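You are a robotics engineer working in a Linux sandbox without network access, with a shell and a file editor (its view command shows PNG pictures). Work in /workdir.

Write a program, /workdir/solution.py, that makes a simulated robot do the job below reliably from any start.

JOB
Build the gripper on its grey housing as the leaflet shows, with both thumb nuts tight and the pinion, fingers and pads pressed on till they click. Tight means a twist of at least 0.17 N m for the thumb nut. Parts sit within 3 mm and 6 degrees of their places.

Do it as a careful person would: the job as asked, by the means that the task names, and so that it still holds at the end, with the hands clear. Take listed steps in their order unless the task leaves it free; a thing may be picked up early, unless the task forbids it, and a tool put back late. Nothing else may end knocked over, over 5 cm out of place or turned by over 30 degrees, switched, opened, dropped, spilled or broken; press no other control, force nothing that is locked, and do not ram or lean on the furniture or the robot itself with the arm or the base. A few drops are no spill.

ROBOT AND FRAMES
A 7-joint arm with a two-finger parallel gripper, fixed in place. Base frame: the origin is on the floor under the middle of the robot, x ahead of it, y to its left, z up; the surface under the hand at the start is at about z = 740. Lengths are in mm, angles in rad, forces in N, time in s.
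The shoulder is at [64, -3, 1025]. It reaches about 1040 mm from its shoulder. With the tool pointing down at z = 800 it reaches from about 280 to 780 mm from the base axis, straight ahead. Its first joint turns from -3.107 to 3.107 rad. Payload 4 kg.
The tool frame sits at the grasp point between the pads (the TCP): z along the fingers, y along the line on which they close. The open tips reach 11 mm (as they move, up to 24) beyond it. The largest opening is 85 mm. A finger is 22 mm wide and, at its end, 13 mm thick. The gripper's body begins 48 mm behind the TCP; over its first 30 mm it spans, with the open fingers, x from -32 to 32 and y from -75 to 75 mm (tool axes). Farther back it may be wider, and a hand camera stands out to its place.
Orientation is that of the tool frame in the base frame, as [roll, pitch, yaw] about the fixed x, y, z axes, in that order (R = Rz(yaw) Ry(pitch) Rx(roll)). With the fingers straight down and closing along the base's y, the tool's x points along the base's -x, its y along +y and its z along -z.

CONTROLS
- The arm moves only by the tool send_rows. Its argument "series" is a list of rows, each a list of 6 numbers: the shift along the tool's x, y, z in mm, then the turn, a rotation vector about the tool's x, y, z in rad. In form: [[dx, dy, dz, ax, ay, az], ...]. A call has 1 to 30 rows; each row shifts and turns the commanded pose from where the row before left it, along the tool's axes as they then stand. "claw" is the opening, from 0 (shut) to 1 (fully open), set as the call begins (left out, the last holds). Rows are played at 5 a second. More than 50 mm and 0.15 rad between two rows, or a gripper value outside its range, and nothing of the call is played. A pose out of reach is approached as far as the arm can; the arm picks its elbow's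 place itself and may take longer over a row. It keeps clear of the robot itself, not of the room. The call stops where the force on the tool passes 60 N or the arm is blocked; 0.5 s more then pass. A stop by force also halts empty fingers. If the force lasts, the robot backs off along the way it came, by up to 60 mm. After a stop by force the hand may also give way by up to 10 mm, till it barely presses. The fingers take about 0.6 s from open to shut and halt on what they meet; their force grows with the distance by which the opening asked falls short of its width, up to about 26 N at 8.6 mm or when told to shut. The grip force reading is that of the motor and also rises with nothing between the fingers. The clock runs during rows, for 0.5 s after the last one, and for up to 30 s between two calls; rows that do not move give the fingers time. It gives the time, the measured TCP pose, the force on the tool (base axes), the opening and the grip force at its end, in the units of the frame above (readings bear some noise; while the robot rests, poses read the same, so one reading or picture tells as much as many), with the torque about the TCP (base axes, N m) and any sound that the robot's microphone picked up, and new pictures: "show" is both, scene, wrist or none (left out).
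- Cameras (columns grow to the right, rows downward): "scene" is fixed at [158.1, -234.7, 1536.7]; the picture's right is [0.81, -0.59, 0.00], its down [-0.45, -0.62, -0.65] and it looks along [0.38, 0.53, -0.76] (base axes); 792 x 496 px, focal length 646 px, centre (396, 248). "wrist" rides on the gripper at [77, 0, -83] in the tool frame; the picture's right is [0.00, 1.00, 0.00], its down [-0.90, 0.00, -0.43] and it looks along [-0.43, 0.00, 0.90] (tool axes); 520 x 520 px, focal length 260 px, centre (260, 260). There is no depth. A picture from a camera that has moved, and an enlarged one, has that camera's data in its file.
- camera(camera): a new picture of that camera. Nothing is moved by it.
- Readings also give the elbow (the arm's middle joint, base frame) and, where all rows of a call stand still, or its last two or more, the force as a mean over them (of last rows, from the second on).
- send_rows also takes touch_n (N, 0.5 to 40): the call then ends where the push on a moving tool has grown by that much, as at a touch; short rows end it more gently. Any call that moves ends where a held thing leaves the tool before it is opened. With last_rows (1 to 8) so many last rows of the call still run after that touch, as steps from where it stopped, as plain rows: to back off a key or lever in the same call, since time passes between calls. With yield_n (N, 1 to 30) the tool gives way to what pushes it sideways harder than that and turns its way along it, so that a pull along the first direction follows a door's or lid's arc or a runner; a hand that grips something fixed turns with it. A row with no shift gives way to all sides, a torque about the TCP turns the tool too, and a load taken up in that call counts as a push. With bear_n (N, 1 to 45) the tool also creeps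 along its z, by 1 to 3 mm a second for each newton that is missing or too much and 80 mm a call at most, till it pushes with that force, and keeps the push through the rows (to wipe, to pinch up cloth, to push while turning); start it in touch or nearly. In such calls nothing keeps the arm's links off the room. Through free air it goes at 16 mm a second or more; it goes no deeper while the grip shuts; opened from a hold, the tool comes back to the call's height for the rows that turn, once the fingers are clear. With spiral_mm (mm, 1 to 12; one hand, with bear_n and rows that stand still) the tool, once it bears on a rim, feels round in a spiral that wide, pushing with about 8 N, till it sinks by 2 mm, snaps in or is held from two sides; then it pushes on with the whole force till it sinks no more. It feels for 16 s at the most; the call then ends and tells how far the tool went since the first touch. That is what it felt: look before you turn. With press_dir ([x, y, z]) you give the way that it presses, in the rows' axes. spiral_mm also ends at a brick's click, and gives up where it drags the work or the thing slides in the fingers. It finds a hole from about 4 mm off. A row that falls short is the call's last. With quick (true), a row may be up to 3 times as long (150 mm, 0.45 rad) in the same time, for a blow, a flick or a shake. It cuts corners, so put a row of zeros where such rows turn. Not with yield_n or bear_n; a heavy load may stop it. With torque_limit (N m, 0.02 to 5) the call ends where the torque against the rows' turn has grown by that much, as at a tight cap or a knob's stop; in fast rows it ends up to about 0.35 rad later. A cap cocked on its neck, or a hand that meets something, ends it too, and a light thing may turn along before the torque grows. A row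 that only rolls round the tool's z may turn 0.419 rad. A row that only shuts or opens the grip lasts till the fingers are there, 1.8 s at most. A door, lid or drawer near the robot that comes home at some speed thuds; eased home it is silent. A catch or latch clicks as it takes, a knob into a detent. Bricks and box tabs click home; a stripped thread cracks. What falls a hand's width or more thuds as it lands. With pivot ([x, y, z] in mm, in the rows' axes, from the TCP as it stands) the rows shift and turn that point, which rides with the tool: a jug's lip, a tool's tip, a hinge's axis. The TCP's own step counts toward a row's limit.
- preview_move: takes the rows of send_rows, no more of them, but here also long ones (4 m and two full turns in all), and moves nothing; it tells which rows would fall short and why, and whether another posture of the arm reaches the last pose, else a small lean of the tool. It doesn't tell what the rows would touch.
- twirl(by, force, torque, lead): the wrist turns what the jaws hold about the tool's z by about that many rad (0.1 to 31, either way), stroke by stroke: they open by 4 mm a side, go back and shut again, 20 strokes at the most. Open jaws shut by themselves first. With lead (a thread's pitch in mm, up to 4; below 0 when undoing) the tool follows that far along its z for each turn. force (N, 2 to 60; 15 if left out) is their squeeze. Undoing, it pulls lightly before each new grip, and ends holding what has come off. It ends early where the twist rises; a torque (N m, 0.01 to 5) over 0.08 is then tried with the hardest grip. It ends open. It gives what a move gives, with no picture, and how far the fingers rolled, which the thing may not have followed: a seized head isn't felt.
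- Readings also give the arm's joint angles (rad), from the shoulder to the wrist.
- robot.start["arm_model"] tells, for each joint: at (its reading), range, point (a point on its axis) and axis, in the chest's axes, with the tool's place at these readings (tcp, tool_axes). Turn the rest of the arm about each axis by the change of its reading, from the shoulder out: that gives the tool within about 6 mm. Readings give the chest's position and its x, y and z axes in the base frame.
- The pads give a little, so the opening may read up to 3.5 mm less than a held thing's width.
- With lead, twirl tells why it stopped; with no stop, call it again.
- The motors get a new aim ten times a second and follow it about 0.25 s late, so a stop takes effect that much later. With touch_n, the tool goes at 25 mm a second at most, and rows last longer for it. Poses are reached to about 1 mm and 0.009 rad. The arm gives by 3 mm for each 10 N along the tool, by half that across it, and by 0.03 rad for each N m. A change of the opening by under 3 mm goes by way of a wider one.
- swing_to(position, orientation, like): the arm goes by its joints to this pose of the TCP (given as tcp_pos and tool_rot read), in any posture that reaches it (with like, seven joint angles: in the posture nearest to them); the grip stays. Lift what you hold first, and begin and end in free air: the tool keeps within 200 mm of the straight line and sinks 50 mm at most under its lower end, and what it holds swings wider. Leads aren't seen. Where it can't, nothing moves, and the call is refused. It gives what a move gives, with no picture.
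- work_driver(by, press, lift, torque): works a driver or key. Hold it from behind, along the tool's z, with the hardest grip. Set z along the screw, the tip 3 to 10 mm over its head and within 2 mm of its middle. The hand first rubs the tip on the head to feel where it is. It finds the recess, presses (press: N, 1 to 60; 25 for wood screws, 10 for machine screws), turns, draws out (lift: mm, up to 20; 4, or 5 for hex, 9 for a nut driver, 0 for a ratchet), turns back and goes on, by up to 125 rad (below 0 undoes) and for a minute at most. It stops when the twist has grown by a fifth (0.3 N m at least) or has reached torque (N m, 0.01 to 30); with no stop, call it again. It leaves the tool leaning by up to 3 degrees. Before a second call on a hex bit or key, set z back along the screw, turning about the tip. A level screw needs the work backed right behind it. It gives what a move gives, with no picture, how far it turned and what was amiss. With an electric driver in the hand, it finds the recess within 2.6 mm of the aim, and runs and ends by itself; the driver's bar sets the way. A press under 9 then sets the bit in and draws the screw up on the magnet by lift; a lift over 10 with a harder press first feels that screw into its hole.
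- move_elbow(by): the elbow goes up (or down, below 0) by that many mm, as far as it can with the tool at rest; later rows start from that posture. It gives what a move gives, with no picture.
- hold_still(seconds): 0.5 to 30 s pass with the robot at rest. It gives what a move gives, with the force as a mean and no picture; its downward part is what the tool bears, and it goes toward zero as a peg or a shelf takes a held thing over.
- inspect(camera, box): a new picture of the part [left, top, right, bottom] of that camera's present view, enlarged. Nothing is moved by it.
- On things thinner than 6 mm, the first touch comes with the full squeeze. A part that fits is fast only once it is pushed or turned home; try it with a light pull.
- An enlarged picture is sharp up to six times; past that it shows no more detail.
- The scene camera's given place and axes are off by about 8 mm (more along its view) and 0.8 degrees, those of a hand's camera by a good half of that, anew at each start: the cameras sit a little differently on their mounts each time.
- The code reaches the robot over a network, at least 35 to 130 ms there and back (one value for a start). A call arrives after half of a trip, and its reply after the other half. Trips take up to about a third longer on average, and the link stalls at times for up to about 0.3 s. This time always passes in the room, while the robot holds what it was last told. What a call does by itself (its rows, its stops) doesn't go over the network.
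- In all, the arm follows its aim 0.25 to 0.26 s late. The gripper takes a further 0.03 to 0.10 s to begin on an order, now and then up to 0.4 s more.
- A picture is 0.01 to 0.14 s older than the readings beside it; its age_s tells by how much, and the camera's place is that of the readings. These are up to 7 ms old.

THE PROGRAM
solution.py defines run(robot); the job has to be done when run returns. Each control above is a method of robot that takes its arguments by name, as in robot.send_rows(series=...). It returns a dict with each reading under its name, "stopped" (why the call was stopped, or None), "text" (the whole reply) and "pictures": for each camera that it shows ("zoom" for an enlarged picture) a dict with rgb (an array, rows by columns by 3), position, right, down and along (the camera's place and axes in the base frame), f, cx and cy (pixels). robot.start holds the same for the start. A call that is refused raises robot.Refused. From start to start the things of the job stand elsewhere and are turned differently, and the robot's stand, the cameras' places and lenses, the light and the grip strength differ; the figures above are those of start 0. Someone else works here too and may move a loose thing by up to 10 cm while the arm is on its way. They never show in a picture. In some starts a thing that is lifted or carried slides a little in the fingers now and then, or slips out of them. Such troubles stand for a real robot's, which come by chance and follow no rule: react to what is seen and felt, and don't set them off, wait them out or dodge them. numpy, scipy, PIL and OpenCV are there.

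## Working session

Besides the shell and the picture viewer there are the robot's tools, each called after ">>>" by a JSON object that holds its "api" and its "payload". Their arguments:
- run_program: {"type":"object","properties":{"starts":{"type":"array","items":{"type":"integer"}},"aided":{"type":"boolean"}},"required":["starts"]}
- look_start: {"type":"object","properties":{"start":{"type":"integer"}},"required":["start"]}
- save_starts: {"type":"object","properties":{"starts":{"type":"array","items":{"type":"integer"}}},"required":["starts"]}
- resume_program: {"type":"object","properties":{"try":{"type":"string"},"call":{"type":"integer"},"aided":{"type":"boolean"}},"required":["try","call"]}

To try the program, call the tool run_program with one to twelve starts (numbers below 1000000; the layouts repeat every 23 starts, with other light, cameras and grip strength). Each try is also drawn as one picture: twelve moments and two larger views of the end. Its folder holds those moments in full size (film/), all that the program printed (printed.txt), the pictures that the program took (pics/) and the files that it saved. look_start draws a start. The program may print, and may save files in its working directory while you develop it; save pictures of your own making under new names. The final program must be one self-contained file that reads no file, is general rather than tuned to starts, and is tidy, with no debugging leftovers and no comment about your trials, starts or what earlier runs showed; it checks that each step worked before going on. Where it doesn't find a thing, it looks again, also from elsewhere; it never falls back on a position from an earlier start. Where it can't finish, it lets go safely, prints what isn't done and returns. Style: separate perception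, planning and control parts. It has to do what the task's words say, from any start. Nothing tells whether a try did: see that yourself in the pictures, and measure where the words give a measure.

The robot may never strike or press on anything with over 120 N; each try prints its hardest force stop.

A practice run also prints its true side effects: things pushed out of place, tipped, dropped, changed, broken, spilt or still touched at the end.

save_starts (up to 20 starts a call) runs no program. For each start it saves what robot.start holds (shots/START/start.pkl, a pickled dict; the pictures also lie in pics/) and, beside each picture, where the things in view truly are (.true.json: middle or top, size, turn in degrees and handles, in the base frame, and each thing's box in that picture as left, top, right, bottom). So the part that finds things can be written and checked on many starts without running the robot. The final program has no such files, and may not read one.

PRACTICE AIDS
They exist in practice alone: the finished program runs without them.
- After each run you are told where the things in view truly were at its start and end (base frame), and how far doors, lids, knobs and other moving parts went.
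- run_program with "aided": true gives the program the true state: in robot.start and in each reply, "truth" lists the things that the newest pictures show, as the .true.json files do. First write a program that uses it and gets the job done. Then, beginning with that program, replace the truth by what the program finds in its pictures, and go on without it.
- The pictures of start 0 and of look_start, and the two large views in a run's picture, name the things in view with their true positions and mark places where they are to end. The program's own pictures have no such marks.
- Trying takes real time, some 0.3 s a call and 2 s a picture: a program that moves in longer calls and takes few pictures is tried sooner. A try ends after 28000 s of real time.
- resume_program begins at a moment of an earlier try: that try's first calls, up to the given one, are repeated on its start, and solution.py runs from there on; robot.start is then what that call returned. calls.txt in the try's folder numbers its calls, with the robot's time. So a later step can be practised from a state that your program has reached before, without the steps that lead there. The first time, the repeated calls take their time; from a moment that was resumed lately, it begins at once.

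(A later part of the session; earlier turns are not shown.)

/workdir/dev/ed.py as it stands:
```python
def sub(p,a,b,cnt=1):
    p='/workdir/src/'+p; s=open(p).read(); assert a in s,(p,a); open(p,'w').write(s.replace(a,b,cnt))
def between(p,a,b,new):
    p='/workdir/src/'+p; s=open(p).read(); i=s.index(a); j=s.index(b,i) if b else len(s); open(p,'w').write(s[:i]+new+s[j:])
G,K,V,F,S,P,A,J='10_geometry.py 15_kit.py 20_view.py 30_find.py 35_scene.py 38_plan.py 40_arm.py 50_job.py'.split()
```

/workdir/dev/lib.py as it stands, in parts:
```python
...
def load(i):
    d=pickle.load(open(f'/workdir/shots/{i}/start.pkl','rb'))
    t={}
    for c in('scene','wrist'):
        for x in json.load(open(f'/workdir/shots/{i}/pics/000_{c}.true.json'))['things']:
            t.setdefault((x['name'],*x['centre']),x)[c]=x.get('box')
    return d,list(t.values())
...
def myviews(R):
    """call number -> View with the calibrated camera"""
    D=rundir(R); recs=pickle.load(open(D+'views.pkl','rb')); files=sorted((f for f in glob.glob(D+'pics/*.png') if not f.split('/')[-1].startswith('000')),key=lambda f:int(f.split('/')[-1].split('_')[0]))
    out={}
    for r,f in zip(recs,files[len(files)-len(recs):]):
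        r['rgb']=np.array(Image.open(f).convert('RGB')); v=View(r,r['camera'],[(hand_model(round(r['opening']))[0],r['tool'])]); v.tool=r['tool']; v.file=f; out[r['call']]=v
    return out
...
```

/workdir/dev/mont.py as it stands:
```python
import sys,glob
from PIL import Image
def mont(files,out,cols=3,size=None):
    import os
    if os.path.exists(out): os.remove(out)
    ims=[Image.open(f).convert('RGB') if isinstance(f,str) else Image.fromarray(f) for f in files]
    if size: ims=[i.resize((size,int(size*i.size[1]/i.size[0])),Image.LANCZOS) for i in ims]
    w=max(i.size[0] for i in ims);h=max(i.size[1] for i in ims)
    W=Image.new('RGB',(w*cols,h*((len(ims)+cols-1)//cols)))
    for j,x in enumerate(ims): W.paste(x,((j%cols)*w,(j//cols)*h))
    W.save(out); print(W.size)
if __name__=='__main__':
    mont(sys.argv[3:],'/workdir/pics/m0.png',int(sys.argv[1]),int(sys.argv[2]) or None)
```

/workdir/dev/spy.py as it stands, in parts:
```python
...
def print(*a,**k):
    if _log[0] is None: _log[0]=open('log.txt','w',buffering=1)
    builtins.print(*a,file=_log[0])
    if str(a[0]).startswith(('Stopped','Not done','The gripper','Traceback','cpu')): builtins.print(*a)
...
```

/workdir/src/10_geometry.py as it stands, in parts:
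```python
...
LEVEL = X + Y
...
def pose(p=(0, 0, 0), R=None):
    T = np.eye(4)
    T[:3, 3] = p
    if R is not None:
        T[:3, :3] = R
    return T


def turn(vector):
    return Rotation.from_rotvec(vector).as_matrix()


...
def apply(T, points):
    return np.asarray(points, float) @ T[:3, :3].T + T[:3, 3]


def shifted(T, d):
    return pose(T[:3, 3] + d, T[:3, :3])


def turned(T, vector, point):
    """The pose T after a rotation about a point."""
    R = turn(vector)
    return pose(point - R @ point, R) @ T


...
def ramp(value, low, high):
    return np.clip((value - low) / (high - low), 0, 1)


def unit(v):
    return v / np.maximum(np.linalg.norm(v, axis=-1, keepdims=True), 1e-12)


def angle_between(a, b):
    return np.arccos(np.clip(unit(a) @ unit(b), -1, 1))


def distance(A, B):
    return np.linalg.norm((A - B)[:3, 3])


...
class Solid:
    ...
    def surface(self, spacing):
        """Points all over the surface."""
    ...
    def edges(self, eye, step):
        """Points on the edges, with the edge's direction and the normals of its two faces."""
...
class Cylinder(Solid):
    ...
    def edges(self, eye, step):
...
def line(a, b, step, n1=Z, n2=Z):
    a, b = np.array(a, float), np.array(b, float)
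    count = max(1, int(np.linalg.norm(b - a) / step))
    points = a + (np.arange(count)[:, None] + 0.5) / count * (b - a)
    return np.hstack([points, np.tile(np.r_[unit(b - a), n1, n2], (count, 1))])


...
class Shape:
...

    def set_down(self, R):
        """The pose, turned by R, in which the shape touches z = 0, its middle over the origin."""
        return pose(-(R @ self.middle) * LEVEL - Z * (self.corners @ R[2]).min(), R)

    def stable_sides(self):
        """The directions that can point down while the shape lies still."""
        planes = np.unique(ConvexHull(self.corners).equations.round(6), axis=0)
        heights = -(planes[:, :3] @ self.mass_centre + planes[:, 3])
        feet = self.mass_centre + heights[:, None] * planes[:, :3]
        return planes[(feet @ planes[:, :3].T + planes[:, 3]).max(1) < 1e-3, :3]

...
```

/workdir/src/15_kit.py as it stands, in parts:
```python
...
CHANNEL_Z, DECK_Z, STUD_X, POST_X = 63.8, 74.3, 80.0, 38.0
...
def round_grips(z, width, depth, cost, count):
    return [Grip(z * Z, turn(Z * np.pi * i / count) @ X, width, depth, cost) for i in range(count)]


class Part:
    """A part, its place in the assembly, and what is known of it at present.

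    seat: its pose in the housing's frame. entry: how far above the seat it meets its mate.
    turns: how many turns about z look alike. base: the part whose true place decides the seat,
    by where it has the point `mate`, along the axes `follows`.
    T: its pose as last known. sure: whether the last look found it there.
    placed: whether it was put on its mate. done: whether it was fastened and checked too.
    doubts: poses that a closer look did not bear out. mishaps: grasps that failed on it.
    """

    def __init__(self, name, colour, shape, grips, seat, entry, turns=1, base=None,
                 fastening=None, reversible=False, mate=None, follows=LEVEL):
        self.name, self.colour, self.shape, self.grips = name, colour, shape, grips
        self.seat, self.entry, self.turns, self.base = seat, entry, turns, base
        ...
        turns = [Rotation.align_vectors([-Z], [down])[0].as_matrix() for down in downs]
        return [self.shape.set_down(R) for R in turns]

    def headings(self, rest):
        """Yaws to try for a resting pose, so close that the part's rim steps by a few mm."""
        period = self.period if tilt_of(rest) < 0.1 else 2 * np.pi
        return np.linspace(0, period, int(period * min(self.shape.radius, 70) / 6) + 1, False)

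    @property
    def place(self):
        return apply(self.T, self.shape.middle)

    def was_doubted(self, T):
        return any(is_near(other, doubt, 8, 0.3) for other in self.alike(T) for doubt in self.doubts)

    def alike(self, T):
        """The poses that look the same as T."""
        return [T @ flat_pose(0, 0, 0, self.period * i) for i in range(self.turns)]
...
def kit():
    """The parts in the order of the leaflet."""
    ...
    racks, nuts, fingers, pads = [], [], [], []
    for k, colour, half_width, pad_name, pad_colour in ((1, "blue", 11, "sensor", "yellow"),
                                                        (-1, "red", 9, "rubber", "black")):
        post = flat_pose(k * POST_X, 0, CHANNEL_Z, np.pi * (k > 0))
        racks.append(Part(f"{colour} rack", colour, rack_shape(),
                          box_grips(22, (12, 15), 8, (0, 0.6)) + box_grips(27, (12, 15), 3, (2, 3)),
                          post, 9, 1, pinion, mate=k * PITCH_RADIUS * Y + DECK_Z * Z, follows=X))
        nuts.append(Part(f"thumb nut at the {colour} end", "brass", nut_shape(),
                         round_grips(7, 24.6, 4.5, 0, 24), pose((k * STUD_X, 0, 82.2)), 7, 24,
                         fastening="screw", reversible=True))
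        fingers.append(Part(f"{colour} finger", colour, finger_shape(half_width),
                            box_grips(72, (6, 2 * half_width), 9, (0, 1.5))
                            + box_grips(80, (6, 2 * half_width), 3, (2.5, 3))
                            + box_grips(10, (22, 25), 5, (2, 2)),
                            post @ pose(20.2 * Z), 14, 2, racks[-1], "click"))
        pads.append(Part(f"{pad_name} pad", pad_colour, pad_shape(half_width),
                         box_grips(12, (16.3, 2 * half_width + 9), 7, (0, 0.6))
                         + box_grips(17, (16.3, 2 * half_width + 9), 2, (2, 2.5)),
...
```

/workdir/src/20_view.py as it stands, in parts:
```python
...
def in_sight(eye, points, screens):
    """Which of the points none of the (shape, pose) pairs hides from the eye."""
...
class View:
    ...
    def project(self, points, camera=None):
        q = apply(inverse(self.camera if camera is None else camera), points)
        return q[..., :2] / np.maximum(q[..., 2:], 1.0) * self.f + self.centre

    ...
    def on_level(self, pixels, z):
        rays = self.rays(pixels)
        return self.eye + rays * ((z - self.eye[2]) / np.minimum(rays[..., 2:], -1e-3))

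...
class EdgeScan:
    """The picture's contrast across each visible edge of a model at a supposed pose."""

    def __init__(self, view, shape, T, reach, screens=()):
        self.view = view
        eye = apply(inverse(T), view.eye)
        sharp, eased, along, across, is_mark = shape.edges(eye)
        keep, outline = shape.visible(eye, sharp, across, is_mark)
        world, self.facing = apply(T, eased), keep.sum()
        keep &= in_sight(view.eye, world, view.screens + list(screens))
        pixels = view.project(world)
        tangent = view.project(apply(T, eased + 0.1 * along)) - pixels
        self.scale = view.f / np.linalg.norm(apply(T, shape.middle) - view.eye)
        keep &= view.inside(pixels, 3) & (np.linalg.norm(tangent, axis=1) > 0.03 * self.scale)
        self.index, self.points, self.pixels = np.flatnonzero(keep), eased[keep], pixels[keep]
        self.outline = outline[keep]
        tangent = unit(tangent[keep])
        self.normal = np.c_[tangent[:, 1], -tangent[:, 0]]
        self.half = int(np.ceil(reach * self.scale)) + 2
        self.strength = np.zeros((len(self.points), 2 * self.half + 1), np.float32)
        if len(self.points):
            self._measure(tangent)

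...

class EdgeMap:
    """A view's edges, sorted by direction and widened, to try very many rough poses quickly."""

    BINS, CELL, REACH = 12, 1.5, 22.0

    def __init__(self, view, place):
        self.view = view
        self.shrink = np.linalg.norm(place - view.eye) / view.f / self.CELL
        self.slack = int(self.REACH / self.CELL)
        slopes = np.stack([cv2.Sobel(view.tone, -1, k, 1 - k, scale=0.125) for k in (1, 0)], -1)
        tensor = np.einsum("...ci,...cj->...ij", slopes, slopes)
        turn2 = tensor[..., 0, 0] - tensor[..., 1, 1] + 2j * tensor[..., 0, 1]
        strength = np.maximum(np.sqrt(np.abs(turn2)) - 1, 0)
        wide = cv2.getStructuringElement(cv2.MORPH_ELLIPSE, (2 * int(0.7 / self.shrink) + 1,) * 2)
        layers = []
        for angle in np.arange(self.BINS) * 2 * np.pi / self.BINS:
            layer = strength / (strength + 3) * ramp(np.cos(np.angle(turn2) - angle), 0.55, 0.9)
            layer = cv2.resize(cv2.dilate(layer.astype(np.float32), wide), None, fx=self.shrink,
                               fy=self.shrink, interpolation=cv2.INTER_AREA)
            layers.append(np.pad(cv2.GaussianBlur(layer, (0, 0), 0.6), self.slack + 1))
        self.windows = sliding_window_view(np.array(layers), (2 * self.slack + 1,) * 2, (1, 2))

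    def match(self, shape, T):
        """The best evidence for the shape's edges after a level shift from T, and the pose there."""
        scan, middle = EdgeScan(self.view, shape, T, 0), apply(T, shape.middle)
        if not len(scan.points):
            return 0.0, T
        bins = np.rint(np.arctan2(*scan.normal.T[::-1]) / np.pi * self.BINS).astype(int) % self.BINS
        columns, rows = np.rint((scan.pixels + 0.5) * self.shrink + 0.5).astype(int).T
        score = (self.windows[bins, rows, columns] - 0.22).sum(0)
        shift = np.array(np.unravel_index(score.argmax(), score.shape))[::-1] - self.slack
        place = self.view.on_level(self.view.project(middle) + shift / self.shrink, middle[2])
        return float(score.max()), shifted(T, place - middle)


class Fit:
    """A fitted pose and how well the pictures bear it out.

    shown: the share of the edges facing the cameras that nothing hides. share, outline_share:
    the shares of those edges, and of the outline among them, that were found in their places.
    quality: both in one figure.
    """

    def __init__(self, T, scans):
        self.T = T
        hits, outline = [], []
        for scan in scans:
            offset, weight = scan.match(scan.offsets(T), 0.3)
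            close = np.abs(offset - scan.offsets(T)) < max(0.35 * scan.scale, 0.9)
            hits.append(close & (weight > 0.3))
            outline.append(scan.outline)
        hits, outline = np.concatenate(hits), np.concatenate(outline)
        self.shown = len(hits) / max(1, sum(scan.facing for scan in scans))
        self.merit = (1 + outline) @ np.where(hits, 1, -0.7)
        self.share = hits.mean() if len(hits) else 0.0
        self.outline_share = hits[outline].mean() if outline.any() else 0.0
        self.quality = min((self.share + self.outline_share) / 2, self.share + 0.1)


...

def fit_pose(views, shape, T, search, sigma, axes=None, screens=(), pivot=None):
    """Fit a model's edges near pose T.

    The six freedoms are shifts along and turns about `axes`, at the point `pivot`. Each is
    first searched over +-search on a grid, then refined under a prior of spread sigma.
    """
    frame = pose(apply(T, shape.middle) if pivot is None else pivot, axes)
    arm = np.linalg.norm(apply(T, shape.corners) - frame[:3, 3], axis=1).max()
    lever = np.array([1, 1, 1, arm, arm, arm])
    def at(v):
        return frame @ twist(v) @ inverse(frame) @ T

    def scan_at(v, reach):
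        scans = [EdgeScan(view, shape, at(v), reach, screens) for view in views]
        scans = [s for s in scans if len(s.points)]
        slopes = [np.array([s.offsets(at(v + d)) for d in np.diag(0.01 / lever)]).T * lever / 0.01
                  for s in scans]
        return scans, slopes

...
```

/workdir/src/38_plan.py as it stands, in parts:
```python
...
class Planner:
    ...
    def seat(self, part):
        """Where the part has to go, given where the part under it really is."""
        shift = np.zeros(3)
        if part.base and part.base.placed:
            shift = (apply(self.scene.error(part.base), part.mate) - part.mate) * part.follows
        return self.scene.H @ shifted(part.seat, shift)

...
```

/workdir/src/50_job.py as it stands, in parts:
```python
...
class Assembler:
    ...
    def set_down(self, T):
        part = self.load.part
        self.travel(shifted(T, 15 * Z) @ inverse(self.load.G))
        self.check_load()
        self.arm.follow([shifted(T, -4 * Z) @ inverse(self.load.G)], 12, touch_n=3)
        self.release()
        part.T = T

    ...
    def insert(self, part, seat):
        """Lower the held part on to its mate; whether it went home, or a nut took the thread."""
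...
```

```bash
cd /workdir; grep -n -A32 "HARNESS drop" runs/026_start0/log.txt | cut -c1-220; cd runs/026_start0; ls d0[12]*servo*
```

```text
49:  HARNESS drop at [570.3, 225.1, 979.1]
50-    #52 swing  t=108 p=[570.3, 225.1, 979.1] F=[0.02, 0.2, 0.23] M=0.0 o=5.7 j3=-0.02 j7=1.59
51-Trouble: the part slipped out of the fingers.
52-    #53 send_1  t=109 p=[570.4, 225.0, 979.2] F=[-0.1, -0.24, 0.2] M=-0.01 o=5.7 j3=-0.02 j7=1.59
53-    #54 swing  t=114 p=[592.3, 148.0, 1025.4] F=[0.5, 0.3, 0.3] M=0.01 o=5.7 j3=0.01 j7=0.01
54-    #56 swing  t=120 p=[570.0, 224.6, 979.0] F=[0.1, -0.7, -0.1] M=0.02 o=5.7 j3=-0.02 j7=1.59
55-    #58 swing  t=130 p=[572.4, 215.2, 979.5] F=[0.6, -0.9, -0.7] M=0.0 o=5.7 j3=0.03 j7=-1.58
56-  HARNESS truth servo [{'name': 'servo', 'centre': [633.0, 136.0, 764.0], 'size': [40.0, 20.0, 49.0], 'yaw': 4.0, 'tilt': 0, 'foot_top_z': [740.0, 789.0]}] [84. 61. 24.]
57-    #60 swing  t=135 p=[559.7, 116.6, 902.0] F=[0.0, -0.2, -0.8] M=0.02 o=5.7 j3=-0.03 j7=-0.01
58-    #62 swing  t=137 p=[651.3, 139.3, 893.4] F=[-0.1, 0.0, -0.4] M=-0.01 o=5.7 j3=-0.02 j7=-0.00
59-    #64 swing  t=143 p=[629.7, 153.3, 894.3] F=[0.5, -1.0, 0.2] M=-0.03 o=5.7 j3=-0.04 j7=1.52
60-    #66 swing  t=152 p=[636.0, 117.9, 894.1] F=[-0.8, -0.1, -0.1] M=-0.01 o=5.7 j3=0.02 j7=-1.52
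61-    #68 swing  t=166 p=[616.1, 140.5, 894.3] F=[0.0, -0.3, 0.5] M=0.01 o=5.7 j3=-0.07 j7=2.65
62-== servo (call 69, t=166, cpu 34)
63-    #70 swing  t=174 p=[588.0, 147.0, 986.1] F=[-0.3, -0.4, 0.8] M=-0.03 o=5.7 j3=0.00 j7=0.01
64-  tell servo 0.27/0.30/0.98 n=32 9.2s ([618.4, 280.6, 758.8], 95, 154) [-40, -65, -127, -188, -186, -175, -133, -118, 27, 25, 16, 8, -92, -59, 40, 10, -2, 13, -24, -58, -3, 19, -27, -98, 34, 12, -9, -85, 29, 4, 9, 16]
65-  tell servo 0.76/0.76/0.85 n=28 7.6s ([626.0, 135.3, 759.7], -78, 90) [-55, -62, -88, -95, 64, 105, 13, -28, 98, 44, -4, 42, -24, -94, -12, -65, 9, 18, -22, -26, 68, 45, 114, 46, 81, 70, 91, 56] d016_tell_servo
66-  looked 19.4s unsure: []
67-    #74 swing  t=195 p=[623.6, 133.6, 909.4] F=[-0.2, -0.3, -0.5] M=-0.02 o=5.7 j3=0.01 j7=0.01
68-  tell servo 0.21/0.42/1.00 n=6 1.9s ([626.0, 266.7, 764.3], 110, 0) [-130, -94, -70, -32, -63, -67] d017_tell_servo
69-  looked 2.7s unsure: ['servo']
70-    #77 swing  t=203 p=[638.2, 118.4, 985.8] F=[0.1, 0.9, 0.2] M=-0.02 o=5.7 j3=-0.02 j7=1.56
71-  tell servo None n=32 7.9s None [-120, -129, -134, -154, -77, 34, -124, -108, 14, 50, 53, 49, -2, 36, 34, 35, -17, -53, 9, -72, 14, -80, -18, -48, 50, 33, 52, 39, 61, 37, 47] d018_tell_servo
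72-  tell servo 0.91/0.95/0.71 n=28 6.5s ([633.0, 135.5, 764.3], 4, 0) [-135, -124, -109, -123, 226, 129, 231, 129, 57, -21, 74, 45, -97, -58, -102, -14, -82, -92, -80, -56, 109, 21, 94, -17, 59, -12, 65, -23] d019_tell_
73-  looked 20.2s unsure: []
74-    #81 swing  t=229 p=[630.0, 133.5, 913.7] F=[0.2, 0.5, -0.2] M=-0.03 o=5.7 j3=0.01 j7=0.01
75-  tell servo 0.19/0.38/1.00 n=6 1.3s ([626.0, 266.9, 764.3], 110, 0) [-133, -115, -95, -120, -38, -24] d020_tell_servo
76-  looked 2.0s unsure: ['servo']
77-    #84 swing  t=237 p=[613.1, 198.5, 985.5] F=[0.7, -1.0, -0.6] M=0.06 o=5.7 j3=0.04 j7=-1.55
78-  tell servo 0.87/0.95/0.28 n=28 3.7s ([229.3, 178.9, 764.3], -89, 0) [32, -21, 7, 15, 142, 142, 142, 142, 139, 25, 139, 25, 33, -56, 72, -38, 46, 3, 35, -69, 139, 7, 139, 7, 27, -11, 27, -11] d021_tell_servo
79-  tell servo None n=32 5.9s None [-84, -67, -79, -132, -53, -109, -87, -130, 39, 37, 23, 8, 3, 0, -13, 47, -6, -53, -22, -53, -20, -52, 23, -49, 1, 12, -4, 27, 25, 61, -22, -5] d022_tell_servo
80-  tell servo 0.43/0.59/0.66 n=32 9.1s ([618.3, 237.6, 759.7], 146, 90) [-157, -153, -62, -22, -117, -140, -119, -128, -5, 10, 9, -3, -22, -103, -2, -23, 5, -58, -13, 41, -33, -27, -2, -90, 29, -78, 32, 25] d023_tell_s
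81-  tell servo 0.87/0.95/0.28 n=32 7.1s ([229.2, 178.9, 764.3], -90, 0) [-17, -138, 30, 142, -43, -94, -3, 13, 142, 142, 142, 142, 139, 25, 83, -91, 32, -38, 34, -52, 34, 0, -78, -165, 139, 7, 67, -98, 32, -11, -24, -45
d013_confirm_servo.jpg
d014_confirm_servo.jpg
d015_tell_servo.jpg
d016_tell_servo.jpg
d017_tell_servo.jpg
d018_tell_servo.jpg
d019_tell_servo.jpg
d020_tell_servo.jpg
d021_tell_servo.jpg
d022_tell_servo.jpg
d023_tell_servo.jpg
d024_tell_servo.jpg
d025_tell_servo.jpg
d026_tell_servo.jpg
d027_tell_servo.jpg
d028_tell_servo.jpg
d029_tell_servo.jpg
```

```bash
cd /workdir/runs/026_start0; python3 - <<'EOF'
import sys; sys.path.insert(0,'/workdir/dev')
from lib import *
V=myviews('026_start0'); print(list(V)[15:40])
import shutil
ims=[V[k].rgb for k in V if 68<k<83]
cv2.imwrite('/workdir/pics/a.png',np.hstack([V[k].rgb for k in (71,75,82)])[...,::-1])
EOF
python3 ../../dev/mont.py 4 390 d016* d019* d017* d021*; python3 -c "
import cv2,numpy as np
a=cv2.imread('/workdir/pics/a.png');b=cv2.imread('/workdir/pics/m0.png');cv2.imwrite('/workdir/pics/a.png',np.vstack([a,b]))"
```

```text
[26, 27, 28, 29, 30, 32, 34, 36, 37, 41, 49, 51, 55, 57, 59, 61, 63, 65, 67, 69, 71, 72, 73, 75, 76]
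(1560, 390)
```

View /workdir/pics/a.png

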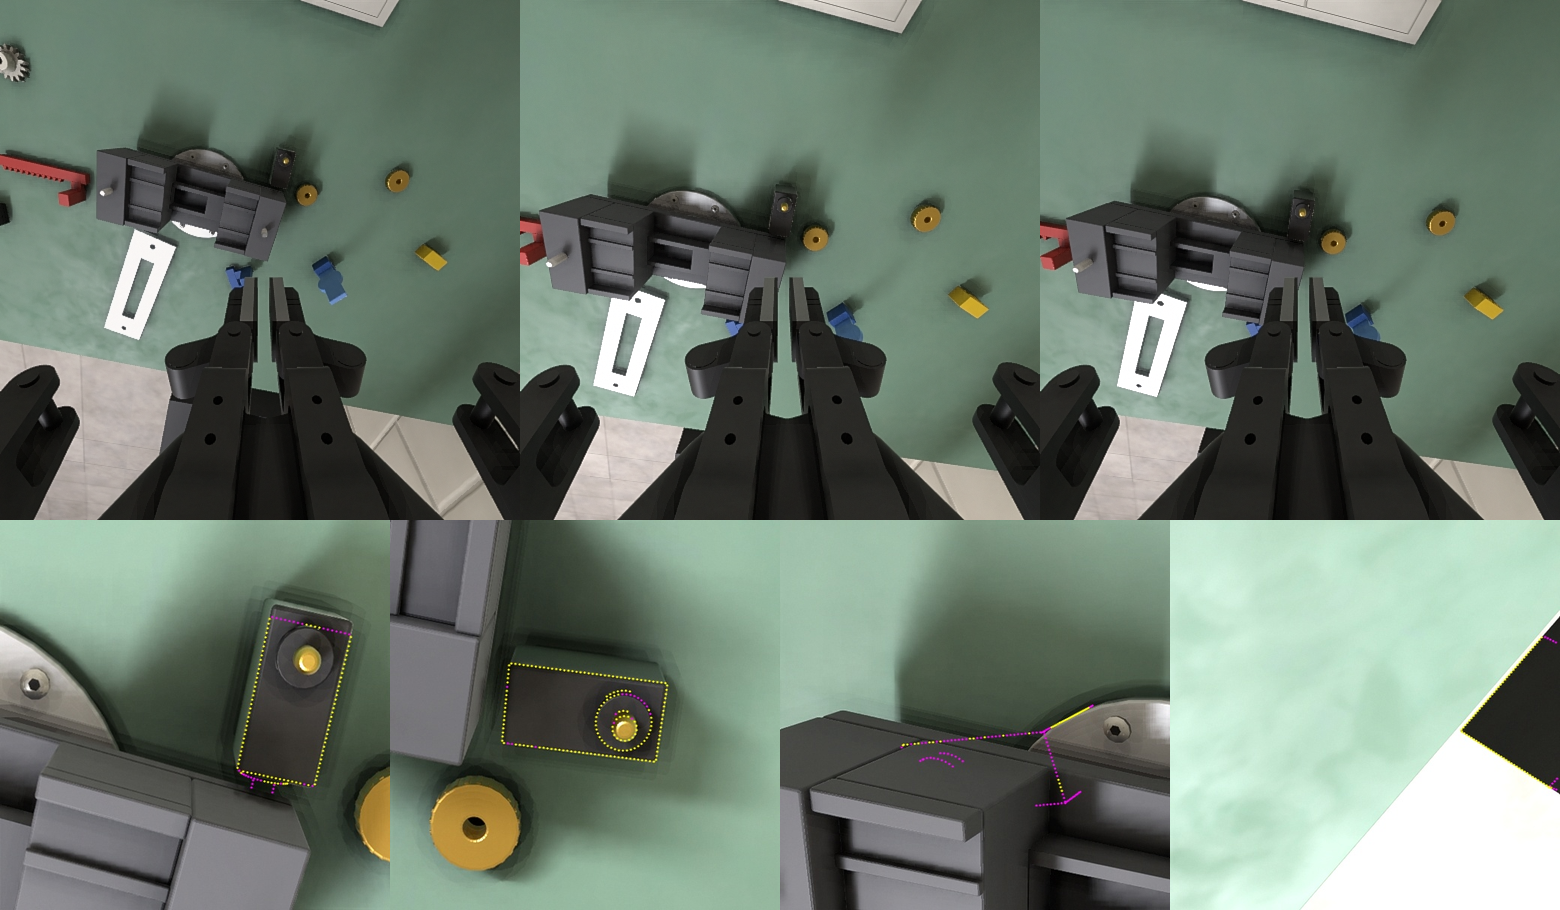

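```bash
cd /workdir/dev; cat > /tmp/e3.py <<'EOF'
from ed import *
# geometry
between(G,'    def set_down(self, R):','    def stable_sides','''    def set_down(self, down):
        """The pose in which a direction points down and the shape touches z = 0 at the origin."""
        R = turning(down, -Z)
        return pose(-(R @ self.middle) * LEVEL - Z * (self.corners @ R[2]).min(), R)

    def settles(self, down, side):
        """Whether the shape, let go with a direction pointing down, sinks on to a stable side."""
        axis, angle = unit(np.cross(side, down)), angle_between(side, down)
        path = np.array([turn(axis * a) @ side for a in np.linspace(0, angle + 0.4, 8)])
        return (np.diff(((self.corners - self.mass_centre) @ path.T).max(0)) > 0).all()

''')
sub(G,'''def distance(A, B):''','''def turning(a, b):
    """The least rotation that takes direction a to direction b."""
    axis = np.cross(a, b)
    return turn((unit(axis) if np.abs(axis).max() > 1e-9 else X) * angle_between(a, b))


def distance(A, B):''')
# kit
between(K,'    T: its pose as last known.','    @property\n    def place','''    reversible: whether it is the same upside down.
    T: its pose as last known. sure: whether the last look found it there.
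    tumbled: whether it may lie anyhow since then. placed: whether it was put on its mate.
    done: whether it was fastened and checked too.
    doubts: poses that a closer look did not bear out. mishaps: grasps that failed on it.
    """

    def __init__(self, name, colour, shape, grips, seat, entry, turns=1, base=None,
                 fastening=None, reversible=False, mate=None, follows=LEVEL):
        self.name, self.colour, self.shape, self.grips = name, colour, shape, grips
        self.seat, self.entry, self.turns, self.base = seat, entry, turns, base
        self.fastening, self.reversible, self.period = fastening, reversible, 2 * np.pi / turns
        self.mate, self.follows = seat[:3, 3] + entry * Z if mate is None else mate, follows
        self.points = np.vstack([s.surface(6.0) for s in shape.solids])
        self.upright = shape.set_down(-Z)
        self.sides = np.array([-Z] + [side for side in shape.stable_sides() if side[2] > -0.98])
        self.step = np.clip(6 / shape.radius, 0.09, 0.3)
        self.T, self.sure, self.tumbled, self.placed, self.done = None, False, False, False, False
        self.doubts, self.mishaps = [], []

    def headings(self):
        """Yaws to try, so close that the part's rim steps by a few mm."""
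        return np.linspace(0, self.period, int(self.period / self.step) + 1, False)

    def aspects(self):
        """Directions from which the part may be seen, as close as the headings."""
        for polar in np.arange(self.step / 2, np.pi / (1 + self.reversible), self.step):
            count = int(self.period * np.sin(polar) / self.step) + 1
            for azimuth in np.linspace(0, self.period, count, False):
                yield turn(Z * azimuth) @ turn(Y * polar) @ Z

''')
sub(K,'''                         round_grips(7, 24.6, 4.5, 0, 24), pose((k * STUD_X, 0, 82.2)), 7, 24,
                         fastening="screw", reversible=True))''','''                         round_grips(7, 24.6, 4.5, 0, 24) + round_grips(12, 24.6, 4.5, 1.5, 24)
                         + round_grips(5.5, 24.6, 4.5, 1.5, 24),
                         pose((k * STUD_X, 0, 82.2)), 7, 24, fastening="screw"))''')
# view
between(V,'class EdgeMap:','class Fit:','''class EdgeMap:
    """A view's edges, sorted by direction and widened, to try very many rough poses quickly.

    The edges of the view's screens are left out.
    """

    BINS, CELL = 12, 1.5

    def __init__(self, view, place, reach):
        self.view = view
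        self.shrink = np.linalg.norm(place - view.eye) / view.f / self.CELL
        self.slack = int(reach / self.CELL)
        slopes = np.stack([cv2.Sobel(view.tone, -1, k, 1 - k, scale=0.125) for k in (1, 0)], -1)
        tensor = np.einsum("...ci,...cj->...ij", slopes, slopes)
        turn2 = tensor[..., 0, 0] - tensor[..., 1, 1] + 2j * tensor[..., 0, 1]
        strength = np.maximum(np.sqrt(np.abs(turn2)) - 1, 0)
        wide = cv2.getStructuringElement(cv2.MORPH_ELLIPSE, (2 * int(0.7 / self.shrink) + 1,) * 2)
        layers = []
        for angle, known in zip(np.arange(self.BINS) * 2 * np.pi / self.BINS, self._known()):
            layer = strength / (strength + 3) * ramp(np.cos(np.angle(turn2) - angle), 0.55, 0.9)
            layer = cv2.dilate((layer * (known == 0)).astype(np.float32), wide)
            layer = cv2.resize(layer, None, fx=self.shrink, fy=self.shrink,
                               interpolation=cv2.INTER_AREA)
            layers.append(np.pad(cv2.GaussianBlur(layer, (0, 0), 0.6), self.slack + 1) - 0.22)
        self.windows = sliding_window_view(np.array(layers), (2 * self.slack + 1,) * 2, (1, 2))

    def _bins(self, scan, roll=0.0):
        angles = np.arctan2(scan.normal[:, 1], scan.normal[:, 0]) + roll
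        return np.rint(angles / np.pi * self.BINS).astype(int) % self.BINS

    def _known(self):
        """For each direction, a mask of where the screens have such edges."""
        masks = np.zeros((self.BINS, *self.view.rgb.shape[:2]), np.uint8)
        for shape, T in self.view.screens:
            scan = EdgeScan(self.view, shape, T, 0)
            half = 0.7 * shape.step * scan.scale * scan.normal[:, ::-1] * (1, -1)
            ends = np.rint([scan.pixels - half, scan.pixels + half]).astype(int).tolist()
            for k, a, b in zip(self._bins(scan), *ends):
                for mask in (masks[k - 1], masks[k], masks[(k + 1) % self.BINS]):
                    cv2.line(mask, a, b, 1, int(1.2 / self.shrink) + 1)
        return masks

    def match(self, shape, T, rolls=(0.0,), screened=True):
        """A (score, pose) pair for each roll of T about the line of sight, at its best shift."""
        view, middle = self.view, apply(T, shape.middle)
        scan = EdgeScan(view, shape, T, 0, screened)
        every, found = 1 + len(scan.points) // 200, []
        for roll in rolls:
            rolled = turned(T, unit(middle - view.eye) * roll, middle)
            cells = (view.project(apply(rolled, scan.points[::every])) + 0.5) * self.shrink + 0.5
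            columns, rows = np.clip(np.rint(cells).astype(int), 0, self.windows.shape[1] - 1).T
            score = self.windows[self._bins(scan, roll)[::every], rows, columns].sum(0) * every
            shift = np.array(np.unravel_index(score.argmax(), score.shape))[::-1] - self.slack
            place = view.on_level(view.project(middle) + shift / self.shrink, middle[2])
            found.append((float(score.max()), shifted(rolled, place - middle)))
        return found


''')
sub(V,'def __init__(self, view, shape, T, reach, screens=()):','def __init__(self, view, shape, T, reach, screened=True):')
sub(V,'keep &= in_sight(view.eye, world, view.screens + list(screens))','keep &= in_sight(view.eye, world, view.screens * screened)')
sub(V,'axes=None, screens=(), pivot=None):','axes=None, pivot=None):')
sub(V,'EdgeScan(view, shape, at(v), reach, screens)','EdgeScan(view, shape, at(v), reach)')
sub(V,'''        self.index, self.points, self.pixels = np.flatnonzero(keep), eased[keep], pixels[keep]
        self.outline = outline[keep]
''','''        self.points, self.pixels, self.outline = eased[keep], pixels[keep], outline[keep]
''')
sub(V,'''        if len(self.points):
            self._measure''','''        if len(self.points) and reach:
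            self._measure''')
EOF
PYTHONPATH=. python3 /tmp/e3.py; cd /workdir; python3 - <<'EOF'
import sys; sys.path.insert(0,'/workdir/dev')
from lib import *
for p in kit():
    print(p.name,round(p.shape.radius),np.round(p.shape.mass_centre,1),len(list(p.aspects())),sorted(set(np.round(np.degrees(np.arccos(-p.sides[:,2]))).astype(int).tolist())),len(p.sides))
import gzip
ims=[]
for f in sorted(glob.glob('runs/026*/drop*')):
    d=pickle.load(gzip.open(f)); print(f,d['k'],len(d['wide']),len(d['close']))
    ims.append(np.hstack([cv2.resize(cv2.imdecode(r['rgb'],1),(260,260),interpolation=cv2.INTER_AREA) for r in (d['wide'][1:2]+d['close']*2)[:6]]))
cv2.imwrite('pics/a.png',np.vstack(ims)[...,::-1])
EOF
```

```text
servo 33 [ 0.3 -0.  18.7] 390 [0, 90, 154] 6
pinion 18 [-0.  -0.   6.7] 16 [0, 90, 125, 126, 180] 62
blue rack 56 [ 25.4 -14.6   8.8] 1103 [0, 90, 104, 131] 6
red rack 56 [ 25.4 -14.6   8.8] 1103 [0, 90, 104, 131] 6
cover 98 [ 0. -0.  4.] 380 [0, 90, 180] 6
thumb nut at the blue end 14 [-0. -0.  8.] 10 [0, 90, 180] 26
thumb nut at the red end 14 [-0. -0.  8.] 10 [0, 90, 180] 26
blue finger 46 [ 0.  -0.  32.9] 384 [0, 84, 97, 180] 6
red finger 46 [ 0.  -0.  31.5] 384 [0, 84, 97, 180] 6
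sensor pad 21 [ 0.  0. 12.] 84 [0, 90, 180] 6
rubber pad 20 [ 0.  0. 12.] 76 [0, 90, 180] 6
runs/026_start0/drop0069.pkl.gz 0 3 5
runs/026_start1/drop0133.pkl.gz 1 3 5
runs/026_start11/drop0084.pkl.gz 0 3 5
runs/026_start13/drop0122.pkl.gz 2 3 5
runs/026_start3/drop0143.pkl.gz 3 3 5
runs/026_start4/drop0204.pkl.gz 4 3 5
```

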